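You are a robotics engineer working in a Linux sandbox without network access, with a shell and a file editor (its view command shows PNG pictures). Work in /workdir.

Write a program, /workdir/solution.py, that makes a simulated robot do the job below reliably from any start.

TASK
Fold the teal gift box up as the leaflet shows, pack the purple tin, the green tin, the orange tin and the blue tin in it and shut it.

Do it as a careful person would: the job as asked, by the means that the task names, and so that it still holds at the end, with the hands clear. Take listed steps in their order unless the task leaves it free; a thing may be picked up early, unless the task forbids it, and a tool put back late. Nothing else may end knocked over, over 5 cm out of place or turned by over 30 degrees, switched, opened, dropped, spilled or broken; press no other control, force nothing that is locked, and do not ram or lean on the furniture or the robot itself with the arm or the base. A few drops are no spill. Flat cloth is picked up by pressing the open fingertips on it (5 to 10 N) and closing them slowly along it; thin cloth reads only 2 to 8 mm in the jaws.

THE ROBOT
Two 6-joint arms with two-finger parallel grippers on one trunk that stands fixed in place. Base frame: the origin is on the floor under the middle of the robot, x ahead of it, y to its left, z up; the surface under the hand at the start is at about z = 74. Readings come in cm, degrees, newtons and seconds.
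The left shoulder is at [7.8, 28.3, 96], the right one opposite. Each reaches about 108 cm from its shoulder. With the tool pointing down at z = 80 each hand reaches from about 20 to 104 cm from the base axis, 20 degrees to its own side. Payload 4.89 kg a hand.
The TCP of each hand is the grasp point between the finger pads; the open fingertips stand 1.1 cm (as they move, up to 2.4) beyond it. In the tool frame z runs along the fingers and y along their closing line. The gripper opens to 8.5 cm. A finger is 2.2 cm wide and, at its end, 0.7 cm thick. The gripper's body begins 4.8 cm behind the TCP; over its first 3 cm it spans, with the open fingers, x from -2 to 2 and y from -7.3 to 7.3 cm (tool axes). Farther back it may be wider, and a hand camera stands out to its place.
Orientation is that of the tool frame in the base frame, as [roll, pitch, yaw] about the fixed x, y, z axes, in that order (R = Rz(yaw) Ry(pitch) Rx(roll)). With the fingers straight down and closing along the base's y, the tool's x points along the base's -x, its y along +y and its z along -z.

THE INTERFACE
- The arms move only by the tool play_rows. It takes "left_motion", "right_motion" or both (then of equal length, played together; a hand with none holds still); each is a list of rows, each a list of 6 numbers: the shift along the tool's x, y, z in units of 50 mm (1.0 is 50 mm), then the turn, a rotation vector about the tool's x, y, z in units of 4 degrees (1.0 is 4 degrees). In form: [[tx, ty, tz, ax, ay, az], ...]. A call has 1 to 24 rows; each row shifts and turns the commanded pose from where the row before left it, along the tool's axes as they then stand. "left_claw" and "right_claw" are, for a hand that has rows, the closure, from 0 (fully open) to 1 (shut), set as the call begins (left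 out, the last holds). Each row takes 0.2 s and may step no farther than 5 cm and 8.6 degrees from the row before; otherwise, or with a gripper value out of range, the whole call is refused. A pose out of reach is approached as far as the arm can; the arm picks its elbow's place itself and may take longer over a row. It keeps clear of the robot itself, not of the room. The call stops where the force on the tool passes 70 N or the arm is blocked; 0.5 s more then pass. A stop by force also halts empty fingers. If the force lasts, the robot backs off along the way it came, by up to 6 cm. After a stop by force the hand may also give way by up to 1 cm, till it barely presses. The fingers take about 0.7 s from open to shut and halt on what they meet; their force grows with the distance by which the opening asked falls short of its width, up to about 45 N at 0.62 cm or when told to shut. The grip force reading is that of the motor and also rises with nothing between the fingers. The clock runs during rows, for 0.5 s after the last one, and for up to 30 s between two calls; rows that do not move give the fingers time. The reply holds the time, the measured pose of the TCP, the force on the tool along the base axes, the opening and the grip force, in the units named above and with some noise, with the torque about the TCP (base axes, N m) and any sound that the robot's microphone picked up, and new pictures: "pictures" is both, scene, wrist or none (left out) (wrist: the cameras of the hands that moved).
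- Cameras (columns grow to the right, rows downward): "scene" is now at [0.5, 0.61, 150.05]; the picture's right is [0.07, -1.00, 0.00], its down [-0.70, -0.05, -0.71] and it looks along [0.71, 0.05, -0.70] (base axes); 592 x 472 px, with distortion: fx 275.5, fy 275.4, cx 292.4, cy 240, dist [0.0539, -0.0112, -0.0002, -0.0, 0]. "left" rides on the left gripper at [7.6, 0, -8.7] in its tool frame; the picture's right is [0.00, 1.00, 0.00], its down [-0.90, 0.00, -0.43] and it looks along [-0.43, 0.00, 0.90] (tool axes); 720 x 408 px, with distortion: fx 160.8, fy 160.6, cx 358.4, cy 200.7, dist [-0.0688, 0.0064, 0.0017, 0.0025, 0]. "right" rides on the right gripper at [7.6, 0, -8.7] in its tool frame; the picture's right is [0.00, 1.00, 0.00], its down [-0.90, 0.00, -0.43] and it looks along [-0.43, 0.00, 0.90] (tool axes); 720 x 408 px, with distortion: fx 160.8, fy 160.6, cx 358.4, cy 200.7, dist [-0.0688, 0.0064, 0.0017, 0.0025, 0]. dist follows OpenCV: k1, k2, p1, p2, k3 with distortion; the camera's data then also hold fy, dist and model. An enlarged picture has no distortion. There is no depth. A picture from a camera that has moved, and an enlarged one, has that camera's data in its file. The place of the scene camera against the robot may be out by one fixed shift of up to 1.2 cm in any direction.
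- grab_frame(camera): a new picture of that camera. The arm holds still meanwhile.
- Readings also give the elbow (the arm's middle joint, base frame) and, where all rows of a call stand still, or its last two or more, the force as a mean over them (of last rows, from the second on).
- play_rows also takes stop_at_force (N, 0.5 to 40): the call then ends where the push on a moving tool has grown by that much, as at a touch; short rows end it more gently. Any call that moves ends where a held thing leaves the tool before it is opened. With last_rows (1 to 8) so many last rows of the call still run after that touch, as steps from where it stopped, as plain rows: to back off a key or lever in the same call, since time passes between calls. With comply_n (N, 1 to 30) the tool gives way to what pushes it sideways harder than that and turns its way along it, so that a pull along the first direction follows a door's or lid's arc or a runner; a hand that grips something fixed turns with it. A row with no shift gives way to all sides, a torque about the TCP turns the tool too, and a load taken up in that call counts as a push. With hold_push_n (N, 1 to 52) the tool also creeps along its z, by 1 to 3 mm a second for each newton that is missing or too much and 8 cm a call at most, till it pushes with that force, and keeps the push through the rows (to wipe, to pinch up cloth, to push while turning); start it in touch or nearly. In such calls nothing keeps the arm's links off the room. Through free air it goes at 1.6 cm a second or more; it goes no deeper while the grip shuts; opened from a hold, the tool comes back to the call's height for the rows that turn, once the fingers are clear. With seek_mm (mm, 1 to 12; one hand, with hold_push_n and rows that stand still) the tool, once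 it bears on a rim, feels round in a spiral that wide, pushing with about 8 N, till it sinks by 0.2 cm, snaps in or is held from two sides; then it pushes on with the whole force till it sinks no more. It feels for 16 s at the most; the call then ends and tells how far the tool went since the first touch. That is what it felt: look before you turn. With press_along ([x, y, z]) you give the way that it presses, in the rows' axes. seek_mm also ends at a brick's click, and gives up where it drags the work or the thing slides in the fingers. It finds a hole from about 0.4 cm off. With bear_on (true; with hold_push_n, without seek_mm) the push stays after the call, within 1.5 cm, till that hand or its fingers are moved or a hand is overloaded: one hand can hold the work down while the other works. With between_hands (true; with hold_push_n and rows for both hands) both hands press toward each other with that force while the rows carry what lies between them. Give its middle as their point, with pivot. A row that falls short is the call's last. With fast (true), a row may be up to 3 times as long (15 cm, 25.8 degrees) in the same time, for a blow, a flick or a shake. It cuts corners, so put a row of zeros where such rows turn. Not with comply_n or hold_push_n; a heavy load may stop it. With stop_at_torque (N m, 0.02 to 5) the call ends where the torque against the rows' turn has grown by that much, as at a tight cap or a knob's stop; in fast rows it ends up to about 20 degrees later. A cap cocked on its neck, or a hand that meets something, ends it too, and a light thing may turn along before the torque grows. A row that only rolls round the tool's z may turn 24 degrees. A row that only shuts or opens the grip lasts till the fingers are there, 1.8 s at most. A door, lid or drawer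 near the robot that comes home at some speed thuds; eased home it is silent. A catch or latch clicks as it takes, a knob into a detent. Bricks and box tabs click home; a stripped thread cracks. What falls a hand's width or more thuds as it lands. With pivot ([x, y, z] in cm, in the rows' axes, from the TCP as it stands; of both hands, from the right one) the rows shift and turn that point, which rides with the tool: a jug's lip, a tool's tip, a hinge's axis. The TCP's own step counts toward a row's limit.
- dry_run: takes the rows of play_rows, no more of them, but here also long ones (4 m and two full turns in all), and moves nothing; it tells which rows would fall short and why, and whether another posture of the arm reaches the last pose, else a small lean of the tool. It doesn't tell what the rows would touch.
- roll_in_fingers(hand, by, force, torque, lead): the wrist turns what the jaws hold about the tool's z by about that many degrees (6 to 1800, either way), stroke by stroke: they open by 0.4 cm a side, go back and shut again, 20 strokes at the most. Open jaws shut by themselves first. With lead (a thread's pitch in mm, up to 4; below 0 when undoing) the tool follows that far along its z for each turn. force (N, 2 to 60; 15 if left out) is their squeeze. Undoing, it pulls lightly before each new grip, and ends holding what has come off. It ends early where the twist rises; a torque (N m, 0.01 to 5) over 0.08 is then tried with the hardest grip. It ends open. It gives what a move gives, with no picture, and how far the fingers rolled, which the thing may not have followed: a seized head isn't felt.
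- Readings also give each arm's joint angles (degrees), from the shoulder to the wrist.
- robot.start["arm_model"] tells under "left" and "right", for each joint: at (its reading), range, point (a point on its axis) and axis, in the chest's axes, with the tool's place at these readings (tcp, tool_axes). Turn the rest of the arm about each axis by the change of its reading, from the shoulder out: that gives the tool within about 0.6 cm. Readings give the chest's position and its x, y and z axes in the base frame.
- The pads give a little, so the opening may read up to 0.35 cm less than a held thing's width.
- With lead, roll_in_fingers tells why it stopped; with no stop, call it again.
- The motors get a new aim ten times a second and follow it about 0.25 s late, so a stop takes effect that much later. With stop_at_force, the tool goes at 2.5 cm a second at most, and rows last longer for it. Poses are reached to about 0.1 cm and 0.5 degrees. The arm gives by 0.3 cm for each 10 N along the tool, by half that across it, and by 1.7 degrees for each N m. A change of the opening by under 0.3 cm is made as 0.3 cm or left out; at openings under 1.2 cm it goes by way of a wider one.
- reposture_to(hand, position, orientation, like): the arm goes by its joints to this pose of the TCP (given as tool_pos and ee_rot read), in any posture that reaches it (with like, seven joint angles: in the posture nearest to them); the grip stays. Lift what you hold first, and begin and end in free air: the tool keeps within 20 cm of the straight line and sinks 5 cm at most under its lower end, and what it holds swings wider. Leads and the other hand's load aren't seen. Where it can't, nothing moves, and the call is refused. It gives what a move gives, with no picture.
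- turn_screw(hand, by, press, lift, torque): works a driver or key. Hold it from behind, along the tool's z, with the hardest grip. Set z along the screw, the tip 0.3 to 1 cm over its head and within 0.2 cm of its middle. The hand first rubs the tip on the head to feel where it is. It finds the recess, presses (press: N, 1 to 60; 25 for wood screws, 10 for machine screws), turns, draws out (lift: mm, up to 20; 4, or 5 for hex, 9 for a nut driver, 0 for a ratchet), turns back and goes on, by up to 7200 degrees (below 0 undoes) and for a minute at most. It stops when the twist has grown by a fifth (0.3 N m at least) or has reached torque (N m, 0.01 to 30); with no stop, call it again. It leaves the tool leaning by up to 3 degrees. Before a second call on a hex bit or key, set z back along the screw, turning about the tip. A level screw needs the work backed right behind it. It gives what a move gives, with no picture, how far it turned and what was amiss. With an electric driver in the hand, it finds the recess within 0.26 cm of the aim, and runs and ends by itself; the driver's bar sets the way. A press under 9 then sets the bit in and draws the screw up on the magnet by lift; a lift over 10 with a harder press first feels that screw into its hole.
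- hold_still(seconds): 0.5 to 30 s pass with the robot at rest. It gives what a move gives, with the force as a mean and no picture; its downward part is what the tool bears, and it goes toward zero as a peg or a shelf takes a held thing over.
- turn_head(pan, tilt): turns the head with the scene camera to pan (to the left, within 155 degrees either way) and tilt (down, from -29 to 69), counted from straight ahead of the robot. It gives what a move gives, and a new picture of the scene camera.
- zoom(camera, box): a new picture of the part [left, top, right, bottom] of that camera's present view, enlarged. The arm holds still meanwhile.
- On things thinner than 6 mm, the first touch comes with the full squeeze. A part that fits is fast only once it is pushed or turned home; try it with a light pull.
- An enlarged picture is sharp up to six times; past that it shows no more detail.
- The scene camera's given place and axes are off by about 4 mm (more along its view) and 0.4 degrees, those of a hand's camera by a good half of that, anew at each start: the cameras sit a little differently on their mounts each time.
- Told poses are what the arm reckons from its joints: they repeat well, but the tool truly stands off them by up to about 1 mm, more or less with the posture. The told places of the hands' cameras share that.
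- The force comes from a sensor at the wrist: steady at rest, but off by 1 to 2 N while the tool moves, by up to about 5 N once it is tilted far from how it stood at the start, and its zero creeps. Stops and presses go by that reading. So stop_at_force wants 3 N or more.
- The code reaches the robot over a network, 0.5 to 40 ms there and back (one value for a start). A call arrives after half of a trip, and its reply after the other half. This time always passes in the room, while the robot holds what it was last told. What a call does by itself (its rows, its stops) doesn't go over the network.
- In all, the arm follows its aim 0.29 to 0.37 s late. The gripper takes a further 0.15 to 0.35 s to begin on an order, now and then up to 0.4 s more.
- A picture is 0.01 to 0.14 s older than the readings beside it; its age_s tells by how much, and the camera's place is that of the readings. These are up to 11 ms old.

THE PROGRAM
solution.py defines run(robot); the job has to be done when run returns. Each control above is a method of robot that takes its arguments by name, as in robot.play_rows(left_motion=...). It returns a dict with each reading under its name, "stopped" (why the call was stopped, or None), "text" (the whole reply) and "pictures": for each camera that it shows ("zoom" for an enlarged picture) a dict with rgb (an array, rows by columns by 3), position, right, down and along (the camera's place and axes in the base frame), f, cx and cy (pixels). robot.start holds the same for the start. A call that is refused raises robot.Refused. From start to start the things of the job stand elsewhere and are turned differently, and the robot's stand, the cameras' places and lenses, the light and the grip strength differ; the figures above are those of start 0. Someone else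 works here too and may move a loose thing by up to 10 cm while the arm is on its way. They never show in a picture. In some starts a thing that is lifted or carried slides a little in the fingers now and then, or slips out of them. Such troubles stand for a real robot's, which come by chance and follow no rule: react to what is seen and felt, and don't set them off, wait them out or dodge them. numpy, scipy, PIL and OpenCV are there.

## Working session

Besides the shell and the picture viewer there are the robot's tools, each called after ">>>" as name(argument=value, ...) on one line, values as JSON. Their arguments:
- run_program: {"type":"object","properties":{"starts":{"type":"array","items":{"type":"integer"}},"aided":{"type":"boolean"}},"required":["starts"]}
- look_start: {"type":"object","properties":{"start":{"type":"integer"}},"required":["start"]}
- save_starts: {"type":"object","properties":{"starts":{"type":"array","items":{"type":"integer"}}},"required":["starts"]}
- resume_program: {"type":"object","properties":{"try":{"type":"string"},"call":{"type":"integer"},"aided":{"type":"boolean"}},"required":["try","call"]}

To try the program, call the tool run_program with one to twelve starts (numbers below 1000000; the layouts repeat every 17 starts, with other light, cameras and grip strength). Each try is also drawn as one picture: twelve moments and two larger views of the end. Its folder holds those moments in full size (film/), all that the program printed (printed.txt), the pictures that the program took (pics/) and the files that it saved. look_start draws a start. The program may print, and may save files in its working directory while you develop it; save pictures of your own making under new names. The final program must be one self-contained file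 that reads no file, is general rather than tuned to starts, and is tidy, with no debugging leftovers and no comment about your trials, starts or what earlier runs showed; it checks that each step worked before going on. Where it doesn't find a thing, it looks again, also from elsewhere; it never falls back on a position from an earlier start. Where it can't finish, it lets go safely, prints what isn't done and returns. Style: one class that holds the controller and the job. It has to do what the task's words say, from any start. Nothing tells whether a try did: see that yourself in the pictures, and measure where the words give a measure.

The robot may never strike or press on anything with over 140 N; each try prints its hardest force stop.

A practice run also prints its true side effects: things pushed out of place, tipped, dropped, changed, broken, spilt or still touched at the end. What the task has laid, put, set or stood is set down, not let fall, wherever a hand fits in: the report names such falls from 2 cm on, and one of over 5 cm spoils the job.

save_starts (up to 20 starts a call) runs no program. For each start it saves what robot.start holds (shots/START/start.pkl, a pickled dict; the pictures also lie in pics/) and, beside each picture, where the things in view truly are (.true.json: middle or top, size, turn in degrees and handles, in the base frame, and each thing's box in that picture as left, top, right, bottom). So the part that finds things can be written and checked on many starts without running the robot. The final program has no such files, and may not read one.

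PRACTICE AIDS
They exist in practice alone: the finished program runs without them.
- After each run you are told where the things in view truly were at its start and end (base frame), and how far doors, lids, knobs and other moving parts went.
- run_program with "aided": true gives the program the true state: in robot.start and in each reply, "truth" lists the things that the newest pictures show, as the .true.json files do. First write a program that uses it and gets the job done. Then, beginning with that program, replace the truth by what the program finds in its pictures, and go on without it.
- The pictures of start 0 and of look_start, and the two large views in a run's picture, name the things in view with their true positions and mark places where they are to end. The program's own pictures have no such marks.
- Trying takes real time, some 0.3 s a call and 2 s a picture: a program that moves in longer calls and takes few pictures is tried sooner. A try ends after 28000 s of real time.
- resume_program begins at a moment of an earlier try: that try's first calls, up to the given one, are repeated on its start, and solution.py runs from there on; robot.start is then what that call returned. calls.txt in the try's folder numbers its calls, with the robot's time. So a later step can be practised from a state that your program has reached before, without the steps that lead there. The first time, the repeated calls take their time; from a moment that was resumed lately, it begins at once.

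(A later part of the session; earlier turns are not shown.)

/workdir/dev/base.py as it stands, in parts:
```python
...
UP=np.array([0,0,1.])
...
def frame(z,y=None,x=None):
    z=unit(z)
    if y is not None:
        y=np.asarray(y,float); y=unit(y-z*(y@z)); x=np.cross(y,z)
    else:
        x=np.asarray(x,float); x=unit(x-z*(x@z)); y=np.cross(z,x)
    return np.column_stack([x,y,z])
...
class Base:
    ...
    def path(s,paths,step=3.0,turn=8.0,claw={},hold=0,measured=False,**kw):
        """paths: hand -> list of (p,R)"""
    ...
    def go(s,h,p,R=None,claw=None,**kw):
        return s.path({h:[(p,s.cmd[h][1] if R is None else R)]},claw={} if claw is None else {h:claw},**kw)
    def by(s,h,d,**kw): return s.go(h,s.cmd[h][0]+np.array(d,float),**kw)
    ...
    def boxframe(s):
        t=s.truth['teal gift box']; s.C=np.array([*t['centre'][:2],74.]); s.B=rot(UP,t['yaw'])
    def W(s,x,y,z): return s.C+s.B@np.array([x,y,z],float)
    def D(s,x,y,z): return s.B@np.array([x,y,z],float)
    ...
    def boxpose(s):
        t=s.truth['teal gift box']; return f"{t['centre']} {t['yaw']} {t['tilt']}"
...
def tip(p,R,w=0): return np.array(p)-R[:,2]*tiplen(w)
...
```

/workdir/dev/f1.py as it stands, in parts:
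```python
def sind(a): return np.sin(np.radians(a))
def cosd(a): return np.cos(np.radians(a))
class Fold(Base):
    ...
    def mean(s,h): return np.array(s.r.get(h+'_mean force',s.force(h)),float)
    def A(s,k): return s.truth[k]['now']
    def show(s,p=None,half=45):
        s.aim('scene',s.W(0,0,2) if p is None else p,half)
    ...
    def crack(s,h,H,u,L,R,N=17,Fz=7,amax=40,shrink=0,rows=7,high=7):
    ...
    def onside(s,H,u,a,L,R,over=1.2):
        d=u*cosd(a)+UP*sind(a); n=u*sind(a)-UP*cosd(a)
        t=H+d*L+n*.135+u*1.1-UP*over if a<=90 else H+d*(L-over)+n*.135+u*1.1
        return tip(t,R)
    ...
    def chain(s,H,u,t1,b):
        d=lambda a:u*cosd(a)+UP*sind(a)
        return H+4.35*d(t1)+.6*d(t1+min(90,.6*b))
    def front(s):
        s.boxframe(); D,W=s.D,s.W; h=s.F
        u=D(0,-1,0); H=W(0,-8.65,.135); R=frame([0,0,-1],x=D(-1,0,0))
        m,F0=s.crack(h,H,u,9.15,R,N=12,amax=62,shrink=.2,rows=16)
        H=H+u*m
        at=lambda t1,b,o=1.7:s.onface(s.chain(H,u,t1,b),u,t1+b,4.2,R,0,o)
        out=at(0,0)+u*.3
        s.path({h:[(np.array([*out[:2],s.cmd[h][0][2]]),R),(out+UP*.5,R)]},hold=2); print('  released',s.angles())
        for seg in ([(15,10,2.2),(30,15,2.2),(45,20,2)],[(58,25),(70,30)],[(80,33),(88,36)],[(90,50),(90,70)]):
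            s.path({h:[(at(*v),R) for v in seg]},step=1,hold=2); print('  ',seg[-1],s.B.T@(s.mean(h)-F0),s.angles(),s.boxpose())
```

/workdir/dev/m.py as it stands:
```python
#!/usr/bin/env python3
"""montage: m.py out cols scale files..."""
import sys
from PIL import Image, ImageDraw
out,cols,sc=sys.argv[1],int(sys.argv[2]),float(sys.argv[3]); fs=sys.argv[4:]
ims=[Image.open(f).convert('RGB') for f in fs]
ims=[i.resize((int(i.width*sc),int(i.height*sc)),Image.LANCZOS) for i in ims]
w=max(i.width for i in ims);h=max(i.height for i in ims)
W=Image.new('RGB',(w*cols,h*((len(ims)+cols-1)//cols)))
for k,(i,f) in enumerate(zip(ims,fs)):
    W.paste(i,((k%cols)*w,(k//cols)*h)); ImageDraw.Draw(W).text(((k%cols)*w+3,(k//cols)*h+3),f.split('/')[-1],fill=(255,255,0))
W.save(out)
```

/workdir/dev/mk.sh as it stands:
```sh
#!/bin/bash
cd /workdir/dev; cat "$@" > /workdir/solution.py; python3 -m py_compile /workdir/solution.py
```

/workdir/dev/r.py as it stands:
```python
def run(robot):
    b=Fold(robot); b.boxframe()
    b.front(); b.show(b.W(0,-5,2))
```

>>> resume_program(try="020_start3", call=33, aided=true)

```text
start 3: the program ran to its end; ended at 114 s after 14 calls; force stops 0; side effects: wj box is still touched; picture: runs/023_start3/film.png
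truly, at the start (base frame, cm): teal gift box middle [71.8, -8.5, 74.1], turned -13.0 degrees; purple tin middle [61.8, -35.0, 75.1], turned 94.0 degrees; teal gift box inside top [71.8, -8.3, 74.3], turned -13.0 degrees; green tin middle [78.5, 32.1, 75.1], turned -63.0 degrees; orange tin middle [86.6, -34.6, 75.1], turned -85.0 degrees; blue tin middle [89.0, 24.0, 75.1], turned -32.0 degrees; teal gift box left lid wing middle [67.7, 14.5, 74.1], turned to 0.0 degrees (shut 90.0, open 0.0); teal gift box lid flap middle [79.0, 21.6, 74.1], turned to 0.0 degrees (shut 90.0, open 0.0); teal gift box lid middle [76.7, 12.1, 74.1], turned to 0.0 degrees (shut 90.0, open 0.0); teal gift box left front ear middle [59.2, -16.8, 74.1], turned to -0.0 degrees (shut 90.0, open 0.0); teal gift box inner wall middle [68.1, -23.8, 74.1], turned to 0.0 degrees (shut 90.0, open 0.0); teal gift box wall top middle [68.7, -21.4, 74.1], turned to -0.0 degrees (shut 90.0, open 0.0); teal gift box front wall middle [69.3, -19.0, 74.1], turned to -0.0 degrees (shut 90.0, open 0.0); teal gift box left back ear middle [64.3, 4.4, 74.1], turned to 0.0 degrees (shut 90.0, open 0.0); teal gift box right lid wing middle [85.9, 10.2, 74.1], turned to 0.0 degrees (shut 90.0, open 0.0); teal gift box back wall middle [74.3, 2.0, 74.1], turned to -0.0 degrees (shut 90.0, open 0.0)
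truly, at the end (base frame, cm): teal gift box middle [72.2, -8.5, 74.1], turned -13.0 degrees; purple tin middle [61.8, -35.0, 75.1], turned 94.0 degrees; teal gift box inside top [72.2, -8.3, 74.3], turned -13.0 degrees; green tin middle [78.5, 32.1, 75.1], turned -63.0 degrees; orange tin middle [86.6, -34.6, 75.1], turned -85.0 degrees; teal gift box back wall middle [74.6, 2.1, 74.2], turned to 0.4 degrees (shut 90.0, open 0.0); teal gift box left front ear middle [64.0, -15.6, 77.0], turned to 80.9 degrees (shut 90.0, open 0.0); teal gift box right front ear middle [76.2, -18.4, 77.0], turned to 81.8 degrees (shut 90.0, open 0.0); teal gift box left side middle [63.6, -6.5, 76.2], turned to 71.5 degrees (shut 90.0, open 0.0); teal gift box right side middle [80.7, -10.5, 76.2], turned to 72.8 degrees (shut 90.0, open 0.0); teal gift box front wall middle [69.7, -19.0, 74.2], turned to 0.2 degrees (shut 90.0, open 0.0); teal gift box wall top middle [69.1, -21.4, 74.2], turned to 1.4 degrees (shut 90.0, open 0.0); teal gift box left back ear middle [66.0, 4.0, 76.2], turned to 0.2 degrees (shut 90.0, open 0.0); teal gift box right back ear middle [83.2, 0.0, 76.2], turned to -0.1 degrees (shut 90.0, open 0.0); teal gift box inner wall middle [68.6, -23.8, 74.2], turned to -1.5 degrees (shut 90.0, open 0.0); teal gift box lid middle [77.0, 12.1, 74.2], turned to -0.4 degrees (shut 90.0, open 0.0)
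truly, parts that move: teal gift box left lid wing turns from 90 (shut) to 0 (open) degrees: 0 at the start, 0 to 0 on the way, -0 at the end; teal gift box lid flap turns from 90 (shut) to 0 (open) degrees: 0 at the start, 0 to 0 on the way, 0 at the end; teal gift box lid turns from 90 (shut) to 0 (open) degrees: 0 at the start, -0.4 to 0 on the way, -0.4 at the end; teal gift box left front ear turns from 90 (shut) to 0 (open) degrees: -0 at the start, -0 to 80.9 on the way, 80.9 at the end; teal gift box inner wall turns from 90 (shut) to 0 (open) degrees: 0 at the start, -1.5 to 0 on the way, -1.5 at the end; teal gift box wall top turns from 90 (shut) to 0 (open) degrees: -0 at the start, -0 to 1.4 on the way, 1.4 at the end; teal gift box front wall turns from 90 (shut) to 0 (open) degrees: -0 at the start, -0 to 0.2 on the way, 0.2 at the end; teal gift box left back ear turns from 90 (shut) to 0 (open) degrees: 0 at the start, 0 to 0.2 on the way, 0.2 at the end
  crack (N6 Z8 u-0.15 z-0.01) (N13 Z7 u-0.25 z-0.02) -> N0.3 Z0.0 left front ear=81 left side=72 right side=73 wall top=1 inner wall=-2 right front ear=82
  released left front ear=81 left side=72 right side=73 wall top=1 inner wall=-2 right front ear=82
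   (45, 20, 2) [-0.16 -0.06  0.04] left front ear=81 left side=72 right side=73 wall top=1 inner wall=-2 right front ear=82 [72.2, -8.5, 74.1] -13.0 0
   (70, 30) [-0.43 -0.54 -0.33] left front ear=81 left side=72 right side=73 wall top=1 inner wall=-2 right front ear=82 [72.2, -8.5, 74.1] -13.0 0
   (88, 36) [-0.55 -0.34  0.02] left front ear=81 left side=72 right side=73 wall top=1 inner wall=-2 right front ear=82 [72.2, -8.5, 74.1] -13.0 0
   (90, 70) [-0.12 -0.40 -0.09] left front ear=81 left side=72 right side=73 wall top=1 inner wall=-2 right front ear=82 [72.2, -8.5, 74.1] -13.0 0
```

```bash
cd /workdir
python3 - <<'EOF'
s=open('dev/f1.py').read()
a=s.index("    def front(s)")
s=s[:a]+'''    def fa(s): return ' '.join(f"{s.A(k):.0f}" for k in('front wall','wall top','inner wall'))+' | '+' '.join(f"{s.A(k):.0f}" for k in('left side','right side','left front ear','right front ear'))
    def front(s):
        s.boxframe(); D,W=s.D,s.W; h=s.F
        u=D(0,-1,0); H=W(0,-8.65,.135); R=frame([0,0,-1],x=D(-1,0,0)); R2=frame([0,0,-1],x=u)
        m,F0=s.crack(h,H+u*4.35,u,4.8,R,N=17,amax=42)
        H=H+u*(m+.15)
        P=lambda r,z:tip(H+u*(r+1.1)+UP*(z-.135),R2)
        at=lambda t1,b,o=1.2:s.onside(s.chain(H,u,t1,b),u,t1+b,4.2,R2,o)
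        s.path({h:[(P(10.2,2.5),R),(P(10.2,2.5),R2)]},turn=8.5); print('  cracked',s.fa())
        s.path({h:[(P(9.7,.15),R2),(P(8.9,.15),R2),(P(8.2,.15),R2),(P(8.0,.7),R2)]},hold=2); print('  in',s.B.T@(s.mean(h)-F0),s.fa())
        for seg in ([(5,42,2),(15,42,2.3),(30,40,2.3)],[(45,35,2.3),(60,28,2.2)],[(75,20,2),(88,15,1.8)],[(90,30,1.6),(90,50,1.4),(90,70,1.3)]):
            s.path({h:[(at(*v),R2) for v in seg]},step=.8,hold=2); print('  ',seg[-1],s.B.T@(s.mean(h)-F0),s.fa(),s.boxpose())
'''
open('dev/f1.py','w').write(s)
EOF
dev/mk.sh base.py f1.py r.py
```

```text
(no output)
```

>>> resume_program(try="020_start3", call=33, aided=true)

```text
start 3: the program ran to its end; ended at 116 s after 15 calls; force stops 0; side effects: wj box is still touched; wj box inner is still touched; picture: runs/024_start3/film.png
truly, at the start (base frame, cm): teal gift box middle [71.8, -8.5, 74.1], turned -13.0 degrees; purple tin middle [61.8, -35.0, 75.1], turned 94.0 degrees; teal gift box inside top [71.8, -8.3, 74.3], turned -13.0 degrees; green tin middle [78.5, 32.1, 75.1], turned -63.0 degrees; orange tin middle [86.6, -34.6, 75.1], turned -85.0 degrees; blue tin middle [89.0, 24.0, 75.1], turned -32.0 degrees; teal gift box left lid wing middle [67.7, 14.5, 74.1], turned to 0.0 degrees (shut 90.0, open 0.0); teal gift box lid flap middle [79.0, 21.6, 74.1], turned to 0.0 degrees (shut 90.0, open 0.0); teal gift box lid middle [76.7, 12.1, 74.1], turned to 0.0 degrees (shut 90.0, open 0.0); teal gift box left front ear middle [59.2, -16.8, 74.1], turned to -0.0 degrees (shut 90.0, open 0.0); teal gift box inner wall middle [68.1, -23.8, 74.1], turned to 0.0 degrees (shut 90.0, open 0.0); teal gift box wall top middle [68.7, -21.4, 74.1], turned to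 -0.0 degrees (shut 90.0, open 0.0); teal gift box front wall middle [69.3, -19.0, 74.1], turned to -0.0 degrees (shut 90.0, open 0.0); teal gift box left back ear middle [64.3, 4.4, 74.1], turned to 0.0 degrees (shut 90.0, open 0.0); teal gift box right lid wing middle [85.9, 10.2, 74.1], turned to 0.0 degrees (shut 90.0, open 0.0); teal gift box back wall middle [74.3, 2.0, 74.1], turned to -0.0 degrees (shut 90.0, open 0.0)
truly, at the end (base frame, cm): teal gift box middle [72.3, -8.3, 74.1], turned -13.0 degrees; purple tin middle [61.8, -35.0, 75.1], turned 94.0 degrees; teal gift box inside top [72.3, -8.1, 74.3], turned -13.0 degrees; orange tin middle [86.6, -34.6, 75.1], turned -85.0 degrees; teal gift box inner wall middle [70.9, -14.2, 79.9], turned to 23.4 degrees (shut 90.0, open 0.0); teal gift box wall top middle [70.4, -16.3, 78.7], turned to 38.9 degrees (shut 90.0, open 0.0); teal gift box front wall middle [70.3, -16.6, 76.3], turned to 92.5 degrees (shut 90.0, open 0.0); teal gift box back wall middle [74.7, 2.3, 74.1], turned to 0.3 degrees (shut 90.0, open 0.0); teal gift box left front ear middle [64.5, -14.3, 76.9], turned to 106.0 degrees (shut 90.0, open 0.0); teal gift box right front ear middle [76.5, -17.1, 76.9], turned to 104.6 degrees (shut 90.0, open 0.0); teal gift box left side middle [63.7, -6.3, 76.2], turned to 74.1 degrees (shut 90.0, open 0.0); teal gift box right side middle [80.7, -10.2, 76.2], turned to 75.3 degrees (shut 90.0, open 0.0); teal gift box left back ear middle [66.2, 4.2, 76.2], turned to 0.2 degrees (shut 90.0, open 0.0); teal gift box right back ear middle [83.1, 0.3, 76.2], turned to -0.1 degrees (shut 90.0, open 0.0); teal gift box lid middle [77.0, 12.3, 74.2], turned to -0.3 degrees (shut 90.0, open 0.0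); teal gift box left lid wing middle [67.9, 14.7, 74.2], turned to -0.0 degrees (shut 90.0, open 0.0)
truly, parts that move: teal gift box left lid wing turns from 90 (shut) to 0 (open) degrees: 0 at the start, 0 to 0 on the way, -0 at the end; teal gift box lid flap turns from 90 (shut) to 0 (open) degrees: 0 at the start, 0 to 0 on the way, 0 at the end; teal gift box lid turns from 90 (shut) to 0 (open) degrees: 0 at the start, -0.3 to 0 on the way, -0.3 at the end; teal gift box left front ear turns from 90 (shut) to 0 (open) degrees: -0 at the start, -0 to 106 on the way, 106 at the end; teal gift box inner wall turns from 90 (shut) to 0 (open) degrees: 0 at the start, 0 to 25.8 on the way, 23.4 at the end; teal gift box wall top turns from 90 (shut) to 0 (open) degrees: -0 at the start, -0 to 40.8 on the way, 38.9 at the end; teal gift box front wall turns from 90 (shut) to 0 (open) degrees: -0 at the start, -0.1 to 92.5 on the way, 92.5 at the end; teal gift box left back ear turns from 90 (shut) to 0 (open) degrees: 0 at the start, 0 to 0.2 on the way, 0.2 at the end
  crack (N6 Z8 u-0.15 z-0.01) (N17 Z7 u-0.32 z-0.02) -> N9.5 Z4.2 left front ear=81 left side=72 right side=73 wall top=25 inner wall=25 right front ear=82
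  cracked 1 8 8 | 72 73 81 82
  in [ -2.20 -19.13   6.57] -0 13 15 | 72 73 81 82
   (30, 40, 2.3) [ 0.24 -3.85  0.67] 13 36 26 | 72 73 81 82 [72.2, -8.3, 74.1] -13.0 0
   (60, 28, 2.2) [ 0.05 -3.50  1.25] 42 41 24 | 72 73 81 82 [72.3, -8.3, 74.1] -13.0 0
   (88, 15, 1.8) [-0.53 -2.18  0.65] 72 33 18 | 72 73 82 83 [72.3, -8.3, 74.1] -13.0 0
   (90, 70, 1.3) [-0.96 -0.21  5.65] 92 39 23 | 74 75 106 105 [72.3, -8.3, 74.1] -13.0 0
```

```bash
cd /workdir && tail -4 runs/024_start3/calls.txt; ls runs/024_start3/pics
```

```text
45 111.6 s play_rows
46 113.7 s play_rows
47 115.9 s play_rows
48 115.9 s zoom
049_scene.json
049_scene.png
050_left.json
050_left.png
051_right.json
051_right.png
066_zoom.json
066_zoom.png
```

```bash
cd /workdir && cat >> dev/f1.py <<'EOF'
    def roll(s):
        s.boxframe(); D,W=s.D,s.W; h=s.F
        R=frame([0,0,-1],x=D(-1,0,0))
        def st(w,yI,z,hold=2,**k):
            r=s.go(h,tip(W(0,yI-w/2,z),R,w),R,claw=1-w/8.53,step=.6,hold=hold,**k)
            print(f"  w{w} y{yI} z{z}",s.r[h+'_width'],s.r[h+'_finger_force'],s.B.T@s.mean(h),s.fa(),s.boxpose(),[l for l in r['text'].split('\n') if 'sound' in l or 'click' in l])
        st(0,-5.9,5.7,turn=8.5)
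        for w in (1.6,3.2,4.8): st(w,-5.8+.2*w/1.6,5.7)
        st(4.8,-5.1,4.6); s.show(W(0,-5,2),30)
        st(4.8,-5.1,3.5); st(4.8,-5.1,2.6); s.show(W(0,-5,2),30)
        st(3.2,-5.6,2.0); st(2.2,-6.6,1.5); st(1.4,-7.4,1.3); s.show(W(0,-5,2),30)
        r=s.go(h,tip(W(0,-8.35,1.3),R,1),R,claw=1,hold=6); print(r['text'],s.fa())
        s.show(W(0,-5,2),30)
EOF
cat > dev/r.py <<'EOF'
def run(robot):
    b=Fold(robot); b.boxframe()
    b.roll()
EOF
dev/mk.sh base.py f1.py r.py
```

```text
(no output)
```

>>> resume_program(try="024_start3", call=47, aided=true)

```text
start 3: the program ran to its end; ended at 135 s after 18 calls; force stops 0; side effects: wj box is still touched; wj box front is still touched; wj box inner is still touched; picture: runs/025_start3/film.png
truly, at the start (base frame, cm): teal gift box middle [71.8, -8.5, 74.1], turned -13.0 degrees; purple tin middle [61.8, -35.0, 75.1], turned 94.0 degrees; teal gift box inside top [71.8, -8.3, 74.3], turned -13.0 degrees; green tin middle [78.5, 32.1, 75.1], turned -63.0 degrees; orange tin middle [86.6, -34.6, 75.1], turned -85.0 degrees; blue tin middle [89.0, 24.0, 75.1], turned -32.0 degrees; teal gift box left lid wing middle [67.7, 14.5, 74.1], turned to 0.0 degrees (shut 90.0, open 0.0); teal gift box lid flap middle [79.0, 21.6, 74.1], turned to 0.0 degrees (shut 90.0, open 0.0); teal gift box lid middle [76.7, 12.1, 74.1], turned to 0.0 degrees (shut 90.0, open 0.0); teal gift box left front ear middle [59.2, -16.8, 74.1], turned to -0.0 degrees (shut 90.0, open 0.0); teal gift box inner wall middle [68.1, -23.8, 74.1], turned to 0.0 degrees (shut 90.0, open 0.0); teal gift box wall top middle [68.7, -21.4, 74.1], turned to -0.0 degrees (shut 90.0, open 0.0); teal gift box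 front wall middle [69.3, -19.0, 74.1], turned to -0.0 degrees (shut 90.0, open 0.0); teal gift box left back ear middle [64.3, 4.4, 74.1], turned to 0.0 degrees (shut 90.0, open 0.0); teal gift box right lid wing middle [85.9, 10.2, 74.1], turned to 0.0 degrees (shut 90.0, open 0.0); teal gift box back wall middle [74.3, 2.0, 74.1], turned to -0.0 degrees (shut 90.0, open 0.0)
truly, at the end (base frame, cm): teal gift box middle [72.3, -8.3, 74.1], turned -13.0 degrees; purple tin middle [61.8, -35.0, 75.1], turned 94.0 degrees; teal gift box inside top [72.3, -8.2, 74.3], turned -13.0 degrees; orange tin middle [86.6, -34.6, 75.1], turned -85.0 degrees; teal gift box wall top middle [70.2, -17.2, 78.7], turned to 40.2 degrees (shut 90.0, open 0.0); teal gift box inner wall middle [70.7, -15.0, 79.1], turned to 54.4 degrees (shut 90.0, open 0.0); teal gift box front wall middle [70.3, -17.1, 76.3], turned to 81.2 degrees (shut 90.0, open 0.0); teal gift box right front ear middle [76.1, -17.9, 76.8], turned to 87.4 degrees (shut 90.0, open 0.0); teal gift box left front ear middle [64.6, -15.2, 76.8], turned to 87.4 degrees (shut 90.0, open 0.0); teal gift box back wall middle [74.7, 2.2, 74.1], turned to 0.3 degrees (shut 90.0, open 0.0); teal gift box left side middle [63.9, -6.4, 76.3], turned to 79.0 degrees (shut 90.0, open 0.0); teal gift box right side middle [80.6, -10.2, 76.3], turned to 79.0 degrees (shut 90.0, open 0.0); teal gift box left back ear middle [66.3, 4.1, 76.2], turned to 0.2 degrees (shut 90.0, open 0.0); teal gift box right back ear middle [83.0, 0.2, 76.2], turned to -0.1 degrees (shut 90.0, open 0.0); teal gift box lid middle [77.0, 12.3, 74.2], turned to -0.3 degrees (shut 90.0, open 0.0); teal gift box left lid wing middle [68.0, 14.6, 74.2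], turned to -0.0 degrees (shut 90.0, open 0.0)
truly, parts that move: teal gift box left lid wing turns from 90 (shut) to 0 (open) degrees: 0 at the start, 0 to 0 on the way, -0 at the end; teal gift box lid flap turns from 90 (shut) to 0 (open) degrees: 0 at the start, 0 to 0 on the way, 0 at the end; teal gift box lid turns from 90 (shut) to 0 (open) degrees: 0 at the start, -0.3 to 0 on the way, -0.3 at the end; teal gift box left front ear turns from 90 (shut) to 0 (open) degrees: -0 at the start, -0 to 111.4 on the way, 87.4 at the end; teal gift box inner wall turns from 90 (shut) to 0 (open) degrees: 0 at the start, 0 to 54.4 on the way, 54.4 at the end; teal gift box wall top turns from 90 (shut) to 0 (open) degrees: -0 at the start, -0 to 46.3 on the way, 40.2 at the end; teal gift box front wall turns from 90 (shut) to 0 (open) degrees: -0 at the start, -0.1 to 95 on the way, 81.2 at the end; teal gift box left back ear turns from 90 (shut) to 0 (open) degrees: 0 at the start, 0 to 0.2 on the way, 0.2 at the end
  w0 y-5.9 z5.7 0.0 28.4 [-0.79 -2.09  6.35] 95 41 25 | 76 76 111 111 [72.3, -8.3, 74.1] -13.0 0 []
  w1.6 y-5.6 z5.7 1.65 0.0 [-1.64 -1.21  4.96] 95 42 25 | 76 76 111 112 [72.3, -8.3, 74.1] -13.0 0 []
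  w3.2 y-5.3999999999999995 z5.7 3.31 0.6 [0.62 0.15 4.09] 94 42 24 | 76 76 110 111 [72.3, -8.3, 74.1] -13.0 0 []
  w4.8 y-5.2 z5.7 4.96 1.2 [0.92 0.81 5.02] 94 43 23 | 76 76 110 110 [72.3, -8.3, 74.1] -13.0 0 []
  w4.8 y-5.1 z4.6 5.08 3.2 [ 0.15  4.36 10.52] 92 46 34 | 78 78 109 109 [72.3, -8.3, 74.1] -13.0 0 []
  w4.8 y-5.1 z3.5 5.19 3.5 [1.20 0.74 8.72] 80 46 48 | 78 78 94 94 [72.3, -8.3, 74.1] -13.0 0 []
  w4.8 y-5.1 z2.6 5.31 4.3 [0.49 0.16 7.53] 81 45 48 | 78 79 94 94 [72.3, -8.3, 74.1] -13.0 0 []
  w3.2 y-5.6 z2.0 3.92 12.4 [-0.31 -5.15  9.74] 93 38 40 | 79 79 104 104 [72.3, -8.3, 74.1] -13.0 0 []
  w2.2 y-6.6 z1.5 3.89 10.8 [-1.90 -1.94 14.36] 89 39 45 | 79 79 98 96 [72.3, -8.3, 74.1] -13.0 0 []
  w1.4 y-7.4 z1.3 3.92 10.7 [-0.84  0.35 13.81] 85 39 51 | 79 79 92 91 [72.3, -8.3, 74.1] -13.0 0 []
clock: 134.6
left_tool_pos: [72.98, -4.73, 76.54]
left_ee_rot: [179.0, 35.5, 76.7]
left_ft_force: [2.5, 3.1, 34.1]
left_mean force: [2.3, 3.25, 34.1]
left_still pressing with: 35
left_torque: [-0.09, 0.31, -0.06]
left_width: 4.76
left_finger_force: 9.3
left_joint angles: [15.3, 55.9, 0.0, 72.0, 130.5, 54.6, -86.9]
left_elbow: [39.79, 32.09, 119.78]
right_tool_pos: [70.47, -16.44, 78.08]
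right_ee_rot: [-179.7, 0.4, 167.0]
right_ft_force: [-0.5, 0.9, 12.1]
right_mean force: [-0.49, 0.99, 12.02]
right_torque: [-0.12, 0.07, 0.02]
right_width: 3.92
right_finger_force: 10.2
right_joint angles: [10.6, 41.8, 0.0, 88.8, 130.8, 90.4, 23.6]
right_elbow: [33.7, -36.1, 127.69]
right joints allow a turn about the tool's z of: [150.0, -190.0]
chest position: [-0.1, 0.01, 96.0]
chest axes: [[1.0, 0.0, 0.0011], [0.0, 1.0, -0.0002], [-0.0011, 0.0002, 1.0]]
head pan, tilt: [-1.4, 47.4] 81 40 54 | 79 79 87 87
```

```bash
cd /workdir && python3 dev/m.py pics/t.png 2 1.2 runs/025_start3/pics/*zoom*.png
```

```text
(no output)
```

View /workdir/pics/t.png

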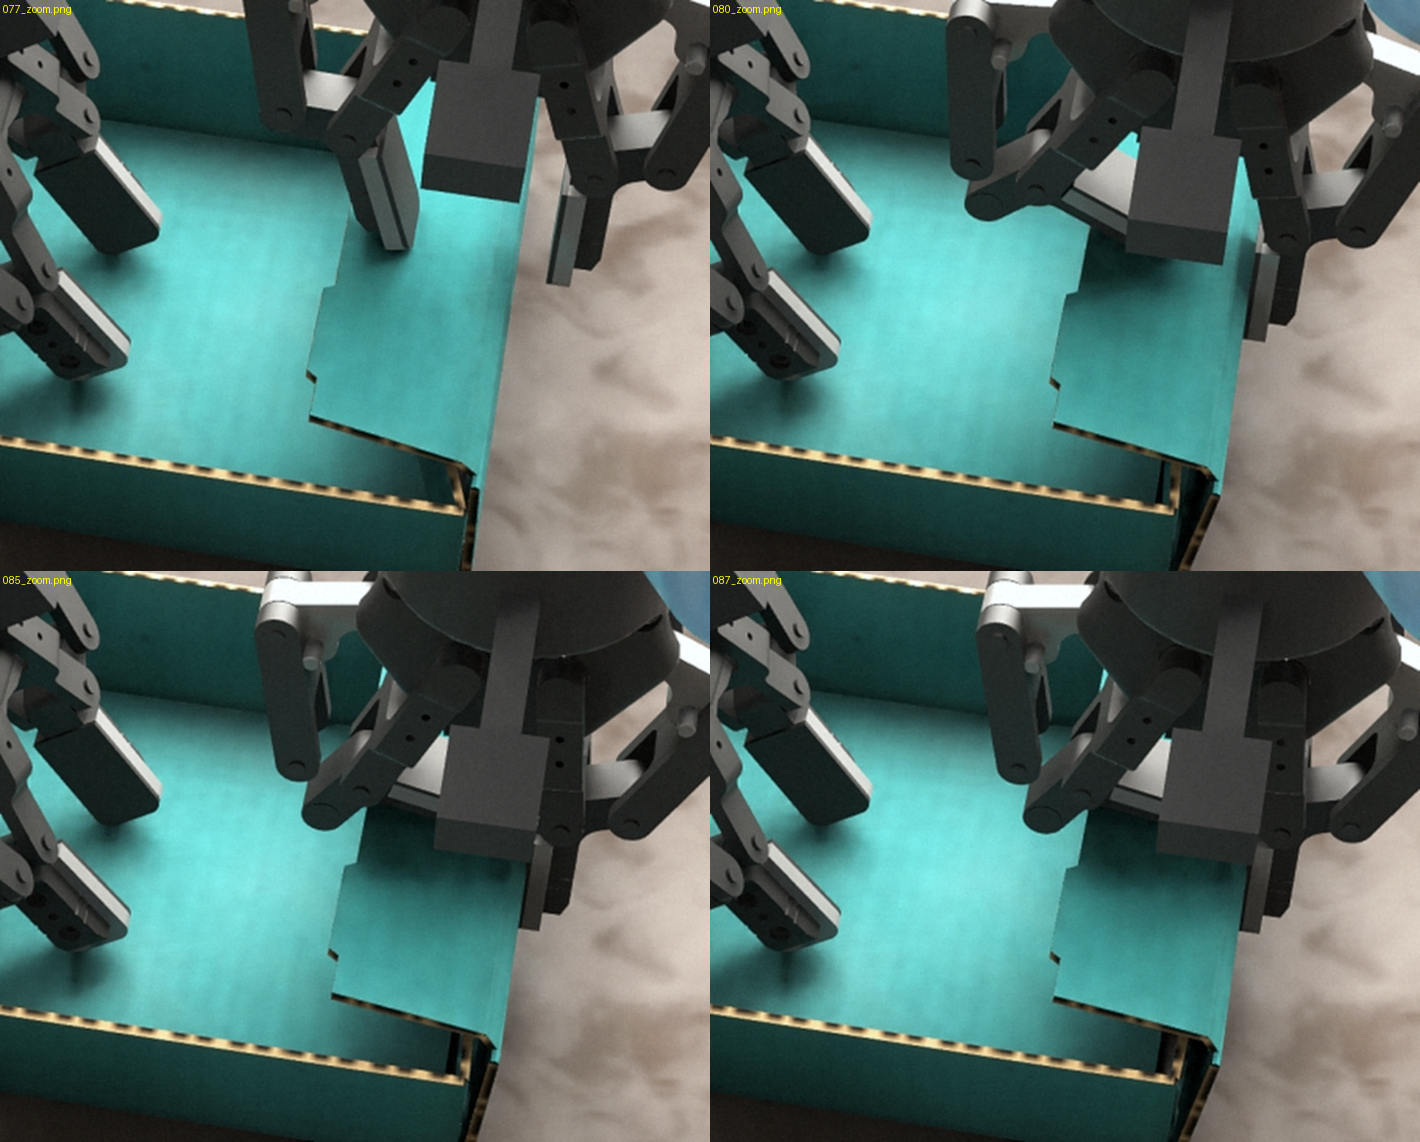

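```bash
cd /workdir
python3 - <<'EOF'
s=open('dev/f1.py').read()
a=s.index("    def roll(s)")
s=s[:a]+'''    def roll(s):
        s.boxframe(); D,W=s.D,s.W; h=s.F
        def st(w,yI,z,lam,hold=1,**k):
            R=frame(D(0,sind(lam),-cosd(lam)),x=D(-1,0,0))
            r=s.go(h,tip(W(0,yI-w/2*cosd(lam),z-w/2*sind(lam)),R,w),R,claw=1-w/8.53,step=.6,hold=hold,**k)
            print(f"  w{w} y{yI} z{z}",s.r[h+'_width'],s.r[h+'_finger_force'],s.B.T@s.mean(h),s.fa(),s.boxpose(),[l for l in r['text'].split('\\n') if 'sound' in l or 'click' in l])
        st(0,-6.0,6.0,12,turn=8.5)
        for w in (1.7,3.4,5.0): st(w,-5.9+.4*w/5,6.1,15)
        st(5.0,-5.2,5.5,40,turn=5); s.show(W(0,-5,2),30)
        st(4.3,-5.05,4.2,30); st(3.6,-5.4,3.2,20); s.show(W(0,-5,2),30)
        st(2.8,-6.0,2.4,10); st(1.9,-6.9,1.8,3); s.show(W(0,-5,2),30)
        R=frame([0,0,-1],x=D(-1,0,0))
        r=s.go(h,tip(W(0,-8.35,1.6),R,1),R,claw=1,hold=6); print(r['text'][-900:],s.fa())
        s.show(W(0,-5,2),30)
'''
open('dev/f1.py','w').write(s)
EOF
dev/mk.sh base.py f1.py r.py
```

```text
(no output)
```

>>> resume_program(try="024_start3", call=47, aided=true)

```text
start 3: the program ran to its end; ended at 133 s after 17 calls; force stops 0; side effects: wj box is still touched; wj box front is still touched; wj box inner is still touched; picture: runs/026_start3/film.png
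truly, at the start (base frame, cm): teal gift box middle [71.8, -8.5, 74.1], turned -13.0 degrees; purple tin middle [61.8, -35.0, 75.1], turned 94.0 degrees; teal gift box inside top [71.8, -8.3, 74.3], turned -13.0 degrees; green tin middle [78.5, 32.1, 75.1], turned -63.0 degrees; orange tin middle [86.6, -34.6, 75.1], turned -85.0 degrees; blue tin middle [89.0, 24.0, 75.1], turned -32.0 degrees; teal gift box left lid wing middle [67.7, 14.5, 74.1], turned to 0.0 degrees (shut 90.0, open 0.0); teal gift box lid flap middle [79.0, 21.6, 74.1], turned to 0.0 degrees (shut 90.0, open 0.0); teal gift box lid middle [76.7, 12.1, 74.1], turned to 0.0 degrees (shut 90.0, open 0.0); teal gift box left front ear middle [59.2, -16.8, 74.1], turned to -0.0 degrees (shut 90.0, open 0.0); teal gift box inner wall middle [68.1, -23.8, 74.1], turned to 0.0 degrees (shut 90.0, open 0.0); teal gift box wall top middle [68.7, -21.4, 74.1], turned to -0.0 degrees (shut 90.0, open 0.0); teal gift box front wall middle [69.3, -19.0, 74.1], turned to -0.0 degrees (shut 90.0, open 0.0); teal gift box left back ear middle [64.3, 4.4, 74.1], turned to 0.0 degrees (shut 90.0, open 0.0); teal gift box right lid wing middle [85.9, 10.2, 74.1], turned to 0.0 degrees (shut 90.0, open 0.0); teal gift box back wall middle [74.3, 2.0, 74.1], turned to -0.0 degrees (shut 90.0, open 0.0)
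truly, at the end (base frame, cm): teal gift box middle [72.3, -8.3, 74.1], turned -13.0 degrees; purple tin middle [61.8, -35.0, 75.1], turned 94.0 degrees; teal gift box inside top [72.3, -8.2, 74.3], turned -13.0 degrees; orange tin middle [86.6, -34.6, 75.1], turned -85.0 degrees; teal gift box wall top middle [70.4, -16.4, 78.7], turned to 54.4 degrees (shut 90.0, open 0.0); teal gift box inner wall middle [70.5, -16.1, 76.7], turned to 124.0 degrees (shut 90.0, open 0.0); teal gift box front wall middle [70.4, -16.8, 76.3], turned to 90.7 degrees (shut 90.0, open 0.0); teal gift box right front ear middle [75.8, -17.7, 76.4], turned to 90.0 degrees (shut 90.0, open 0.0); teal gift box left front ear middle [65.0, -15.2, 76.4], turned to 90.0 degrees (shut 90.0, open 0.0); teal gift box back wall middle [74.7, 2.2, 74.2], turned to 0.4 degrees (shut 90.0, open 0.0); teal gift box left side middle [64.2, -6.5, 76.3], turned to 87.1 degrees (shut 90.0, open 0.0); teal gift box right side middle [80.3, -10.2, 76.3], turned to 87.1 degrees (shut 90.0, open 0.0); teal gift box left back ear middle [66.6, 4.0, 76.3], turned to 0.2 degrees (shut 90.0, open 0.0); teal gift box right back ear middle [82.7, 0.3, 76.3], turned to -0.1 degrees (shut 90.0, open 0.0); teal gift box lid middle [77.0, 12.3, 74.2], turned to -0.4 degrees (shut 90.0, open 0.0); teal gift box left lid wing middle [68.0, 14.6, 74.2], turned to -0.0 degrees (shut 90.0, open 0.0)
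truly, parts that move: teal gift box left lid wing turns from 90 (shut) to 0 (open) degrees: 0 at the start, 0 to 0 on the way, -0 at the end; teal gift box lid flap turns from 90 (shut) to 0 (open) degrees: 0 at the start, 0 to 0 on the way, 0 at the end; teal gift box lid turns from 90 (shut) to 0 (open) degrees: 0 at the start, -0.4 to 0 on the way, -0.4 at the end; teal gift box left front ear turns from 90 (shut) to 0 (open) degrees: -0 at the start, -0 to 114.6 on the way, 90 at the end; teal gift box inner wall turns from 90 (shut) to 0 (open) degrees: 0 at the start, 0 to 124 on the way, 124 at the end; teal gift box wall top turns from 90 (shut) to 0 (open) degrees: -0 at the start, -0 to 54.4 on the way, 54.4 at the end; teal gift box front wall turns from 90 (shut) to 0 (open) degrees: -0 at the start, -0 to 95.3 on the way, 90.7 at the end; teal gift box left back ear turns from 90 (shut) to 0 (open) degrees: 0 at the start, 0 to 0.2 on the way, 0.2 at the end
  w0 y-6.0 z6.0 0.0 28.7 [-0.34 -1.21  4.20] 95 40 22 | 75 75 109 109 [72.3, -8.3, 74.1] -13.0 0 []
  w1.7 y-5.764 z6.1 1.68 0.0 [-0.85 -0.30  2.70] 95 41 21 | 75 75 110 110 [72.3, -8.3, 74.1] -13.0 0 []
  w3.4 y-5.628 z6.1 3.45 0.8 [0.82 1.32 4.10] 95 41 22 | 75 75 110 110 [72.3, -8.3, 74.1] -13.0 0 []
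  w5.0 y-5.5 z6.1 5.05 0.7 [ 0.75 -0.13  4.00] 95 41 22 | 75 75 110 110 [72.3, -8.3, 74.1] -13.0 0 []
  w5.0 y-5.2 z5.5 5.08 2.6 [-1.57 -2.11  7.80] 95 41 26 | 76 76 112 112 [72.3, -8.3, 74.1] -13.0 0 []
  w4.3 y-5.05 z4.2 4.47 5.8 [-5.94 -4.96 21.90] 95 40 40 | 78 78 115 115 [72.3, -8.3, 74.1] -13.0 0 []
  w3.6 y-5.4 z3.2 3.83 8.9 [-7.97 -3.28 36.20] 94 35 53 | 80 80 114 114 [72.3, -8.3, 74.1] -13.0 0 []
  w2.8 y-6.0 z2.4 3.16 16.4 [-9.61  2.50 47.60] 94 33 59 | 81 81 113 114 [72.3, -8.3, 74.1] -13.0 0 []
  w1.9 y-6.9 z1.8 2.84 31.5 [-12.05   7.28  58.20] 93 19 80 | 82 82 110 110 [72.3, -8.3, 74.1] -13.0 0 []
  stopped: stopped in row 7 (right hand): the held thing left the tool; the commanded pose is now the measured one
.7]
left_ft_force: [1.9, 2.5, 35.4]
left_mean force: [1.94, 2.29, 35.08]
left_still pressing with: 35
left_torque: [-0.03, 0.28, -0.04]
left_width: 4.73
left_finger_force: 8.2
left_joint angles: [15.2, 56.0, 0.0, 71.9, 130.3, 54.5, -87.0]
left_elbow: [39.81, 32.12, 119.8]
right_tool_pos: [70.48, -16.51, 77.9]
right_ee_rot: [-179.7, 0.0, 167.0]
right_ft_force: [2.7, 0.8, 2.0]
right_mean force: [-4.77, 14.25, 44.53]
right_torque: [-0.21, 0.14, 0.04]
right_width: 0.96
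right_finger_force: 34.5
right_joint angles: [10.5, 41.9, 0.0, 88.7, 130.4, 90.2, 23.5]
right_elbow: [33.79, -36.11, 127.59]
right joints allow a turn about the tool's z of: [150.0, -190.0]
chest position: [-0.04, -0.0, 96.02]
chest axes: [[1.0, 0.0, 0.0008], [0.0, 1.0, 0.0], [-0.0008, 0.0, 1.0]]
head pan, tilt: [-1.4, 47.4]
stopped in row 7 (right hand): the held thing left the tool; the commanded pose is now the measured one 91 54 124 | 87 87 90 90
```

```bash
cd /workdir && python3 dev/m.py pics/t.png 2 1 runs/026_start3/pics/*zoom*.png
```

```text
(no output)
```

View /workdir/pics/t.png

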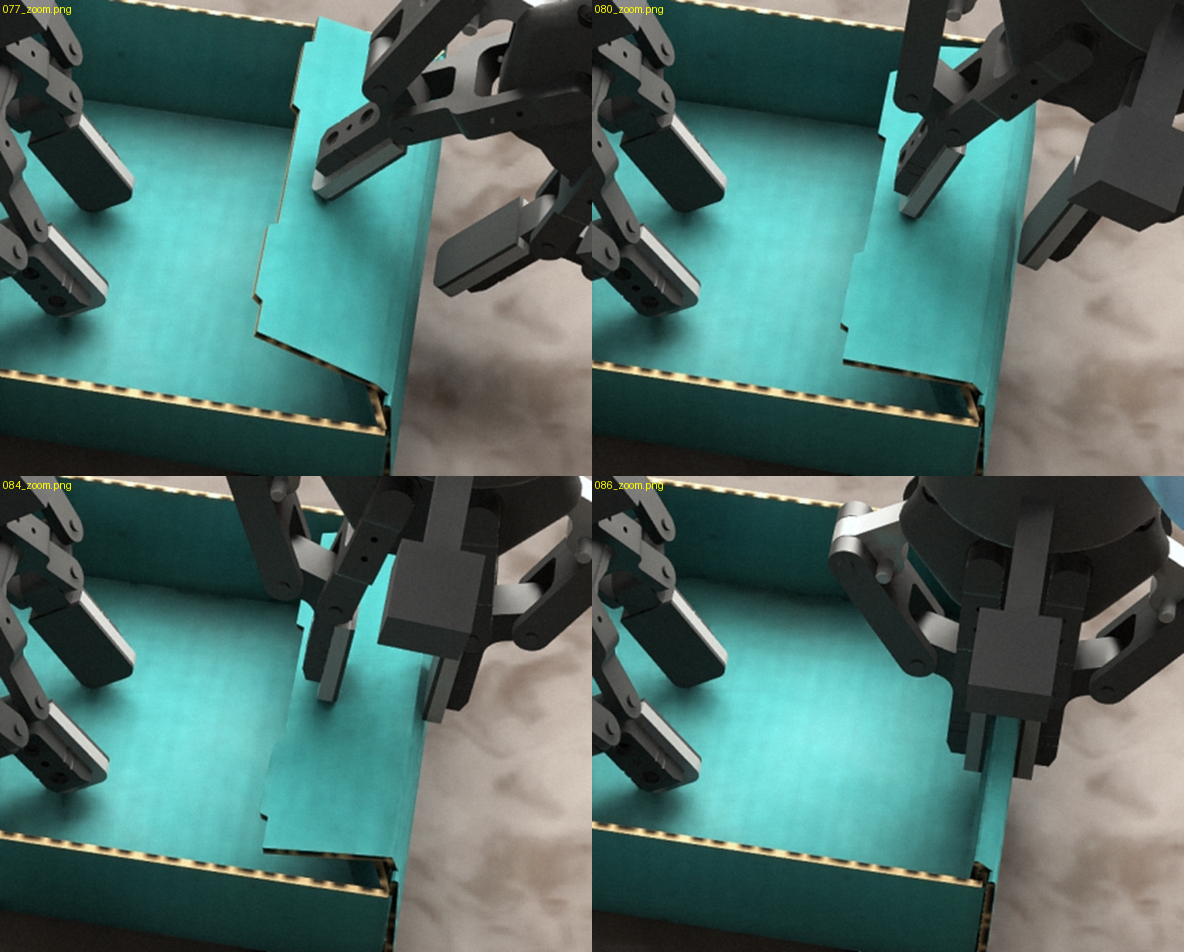

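```bash
cd /workdir && python3 - <<'EOF'
s=open('dev/f1.py').read()
a=s.index("        st(5.0,-5.2,5.5,40")
s=s[:a]+'''        st(5.0,-5.4,5.5,30,turn=5); st(5.0,-6.0,5.2,33); st(5.0,-6.7,4.8,35); s.show(W(0,-5,2),30)
        st(4.3,-6.6,3.9,28); st(3.3,-6.9,3.0,20); s.show(W(0,-5,2),30)
        st(2.3,-7.2,2.2,10); st(1.5,-7.5,1.8,3); s.show(W(0,-5,2),30)
        R=frame([0,0,-1],x=D(-1,0,0))
        r=s.go(h,tip(W(0,-8.4,1.8),R,1),R,claw=1,hold=4); print(s.r[h+'_width'],s.B.T@s.mean(h),s.fa(),r['text'][-200:])
        for i in range(4):
            r=s.by(h,-UP*.3,hold=2); print(s.r[h+'_width'],s.B.T@s.mean(h),s.fa(),r['text'].split('head pan')[1])
        r=s.by(h,UP*.3,hold=4,claw=.6); print(s.r[h+'_width'],s.B.T@s.mean(h),s.fa(),r['text'].split('head pan')[1])
        s.show(W(0,-5,2),30)
'''
open('dev/f1.py','w').write(s)
EOF
dev/mk.sh base.py f1.py r.py
```

```text
(no output)
```

>>> resume_program(try="024_start3", call=47, aided=true)

```text
start 3: the program ran to its end; ended at 141 s after 24 calls; force stops 0; side effects: wj box is still touched; wj box inner is still touched; picture: runs/027_start3/film.png
truly, at the start (base frame, cm): teal gift box middle [71.8, -8.5, 74.1], turned -13.0 degrees; purple tin middle [61.8, -35.0, 75.1], turned 94.0 degrees; teal gift box inside top [71.8, -8.3, 74.3], turned -13.0 degrees; green tin middle [78.5, 32.1, 75.1], turned -63.0 degrees; orange tin middle [86.6, -34.6, 75.1], turned -85.0 degrees; blue tin middle [89.0, 24.0, 75.1], turned -32.0 degrees; teal gift box left lid wing middle [67.7, 14.5, 74.1], turned to 0.0 degrees (shut 90.0, open 0.0); teal gift box lid flap middle [79.0, 21.6, 74.1], turned to 0.0 degrees (shut 90.0, open 0.0); teal gift box lid middle [76.7, 12.1, 74.1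], turned to 0.0 degrees (shut 90.0, open 0.0); teal gift box left front ear middle [59.2, -16.8, 74.1], turned to -0.0 degrees (shut 90.0, open 0.0); teal gift box inner wall middle [68.1, -23.8, 74.1], turned to 0.0 degrees (shut 90.0, open 0.0); teal gift box wall top middle [68.7, -21.4, 74.1], turned to -0.0 degrees (shut 90.0, open 0.0); teal gift box front wall middle [69.3, -19.0, 74.1], turned to -0.0 degrees (shut 90.0, open 0.0); teal gift box left back ear middle [64.3, 4.4, 74.1], turned to 0.0 degrees (shut 90.0, open 0.0); teal gift box right lid wing middle [85.9, 10.2, 74.1], turned to 0.0 degrees (shut 90.0, open 0.0); teal gift box back wall middle [74.3, 2.0, 74.1], turned to -0.0 degrees (shut 90.0, open 0.0)
truly, at the end (base frame, cm): teal gift box middle [72.3, -8.3, 74.1], turned -13.0 degrees; purple tin middle [61.8, -35.0, 75.1], turned 94.0 degrees; teal gift box inside top [72.3, -8.2, 74.3], turned -13.0 degrees; orange tin middle [86.6, -34.6, 75.1], turned -85.0 degrees; teal gift box front wall middle [70.3, -16.8, 76.3], turned to 89.1 degrees (shut 90.0, open 0.0); teal gift box inner wall middle [70.6, -15.6, 76.9], turned to 111.7 degrees (shut 90.0, open 0.0); teal gift box wall top middle [70.4, -16.6, 78.7], turned to 48.4 degrees (shut 90.0, open 0.0); teal gift box left front ear middle [65.0, -15.2, 76.4], turned to 89.5 degrees (shut 90.0, open 0.0); teal gift box right front ear middle [75.8, -17.7, 76.4], turned to 89.5 degrees (shut 90.0, open 0.0); teal gift box back wall middle [74.7, 2.2, 74.1], turned to 0.4 degrees (shut 90.0, open 0.0); teal gift box left side middle [64.2, -6.5, 76.3], turned to 87.0 degrees (shut 90.0, open 0.0); teal gift box right side middle [80.3, -10.2, 76.3], turned to 87.0 degrees (shut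 90.0, open 0.0); teal gift box left back ear middle [66.6, 4.0, 76.3], turned to 0.2 degrees (shut 90.0, open 0.0); teal gift box right back ear middle [82.7, 0.3, 76.3], turned to -0.1 degrees (shut 90.0, open 0.0); teal gift box lid middle [77.0, 12.2, 74.2], turned to -0.4 degrees (shut 90.0, open 0.0); teal gift box left lid wing middle [68.0, 14.6, 74.2], turned to -0.0 degrees (shut 90.0, open 0.0)
truly, parts that move: teal gift box left lid wing turns from 90 (shut) to 0 (open) degrees: 0 at the start, 0 to 0 on the way, -0 at the end; teal gift box lid flap turns from 90 (shut) to 0 (open) degrees: 0 at the start, 0 to 0 on the way, 0 at the end; teal gift box lid turns from 90 (shut) to 0 (open) degrees: 0 at the start, -0.4 to 0 on the way, -0.4 at the end; teal gift box left front ear turns from 90 (shut) to 0 (open) degrees: -0 at the start, -0 to 112.5 on the way, 89.5 at the end; teal gift box inner wall turns from 90 (shut) to 0 (open) degrees: 0 at the start, 0 to 122.4 on the way, 111.7 at the end; teal gift box wall top turns from 90 (shut) to 0 (open) degrees: -0 at the start, -0 to 59.1 on the way, 48.4 at the end; teal gift box front wall turns from 90 (shut) to 0 (open) degrees: -0 at the start, -0 to 95 on the way, 89.1 at the end; teal gift box left back ear turns from 90 (shut) to 0 (open) degrees: 0 at the start, 0 to 0.2 on the way, 0.2 at the end
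  w0 y-6.0 z6.0 0.0 28.7 [ 0.19 -1.70  3.00] 95 40 22 | 75 75 110 109 [72.3, -8.3, 74.1] -13.0 0 []
  w1.7 y-5.764 z6.1 1.68 0.1 [-0.25 -0.26  2.80] 95 40 21 | 75 75 110 110 [72.3, -8.3, 74.1] -13.0 0 []
  w3.4 y-5.628 z6.1 3.39 0.1 [0.49 0.11 3.40] 95 40 21 | 75 75 110 110 [72.3, -8.3, 74.1] -13.0 0 []
  w5.0 y-5.5 z6.1 5.05 1.2 [1.03 1.78 5.00] 95 40 22 | 75 75 110 110 [72.3, -8.3, 74.1] -13.0 0 []
  w5.0 y-5.4 z5.5 5.08 3.3 [0.64 1.69 7.90] 95 43 26 | 76 76 112 112 [72.3, -8.3, 74.1] -13.0 0 []
  w5.0 y-6.0 z5.2 5.13 4.9 [-0.77  4.23 10.10] 88 48 30 | 76 76 106 106 [72.3, -8.3, 74.1] -13.0 0 []
  w5.0 y-6.7 z4.8 5.19 7.6 [-0.12  5.41 15.00] 80 43 48 | 77 77 95 94 [72.3, -8.3, 74.1] -13.0 0 []
  w4.3 y-6.6 z3.9 4.55 9.3 [-1.60  6.51 19.50] 83 33 69 | 80 80 97 97 [72.3, -8.3, 74.1] -13.0 0 []
  w3.3 y-6.9 z3.0 3.36 3.2 [-0.24  4.15  6.70] 84 44 97 | 89 89 89 89 [72.3, -8.3, 74.1] -13.0 0 []
  w2.3 y-7.2 z2.2 2.32 2.0 [0.38 2.35 3.60] 89 46 115 | 88 88 90 90 [72.3, -8.3, 74.1] -13.0 0 []
  w1.5 y-7.5 z1.8 1.57 1.2 [0.76 2.95 2.70] 90 45 122 | 88 88 90 90 [72.3, -8.3, 74.1] -13.0 0 []
0.93 [ 1.59  2.99 -0.20] 91 57 122 | 88 88 90 90 oints allow a turn about the tool's z of: [150.0, -190.0]
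chest position: [-0.07, 0.01, 96.0]
chest axes: [[1.0, 0.0, 0.0009], [0.0, 1.0, -0.0002], [-0.0009, 0.0002, 1.0]]
head pan, tilt: [-1.4, 47.4]
0.93 [1.00 3.33 4.41] 91 58 122 | 88 88 90 90 , tilt: [-1.4, 47.4]
0.93 [-1.36  2.08 10.82] 91 58 121 | 88 88 90 90 , tilt: [-1.4, 47.4]
0.93 [-3.25  0.91 17.31] 91 59 121 | 88 88 90 90 , tilt: [-1.4, 47.4]
0.93 [-4.97 -0.10 23.68] 91 59 120 | 88 88 90 90 , tilt: [-1.4, 47.4]
3.45 [ 0.72  2.51 -0.35] 89 48 112 | 87 87 90 90 , tilt: [-1.4, 47.4]
```

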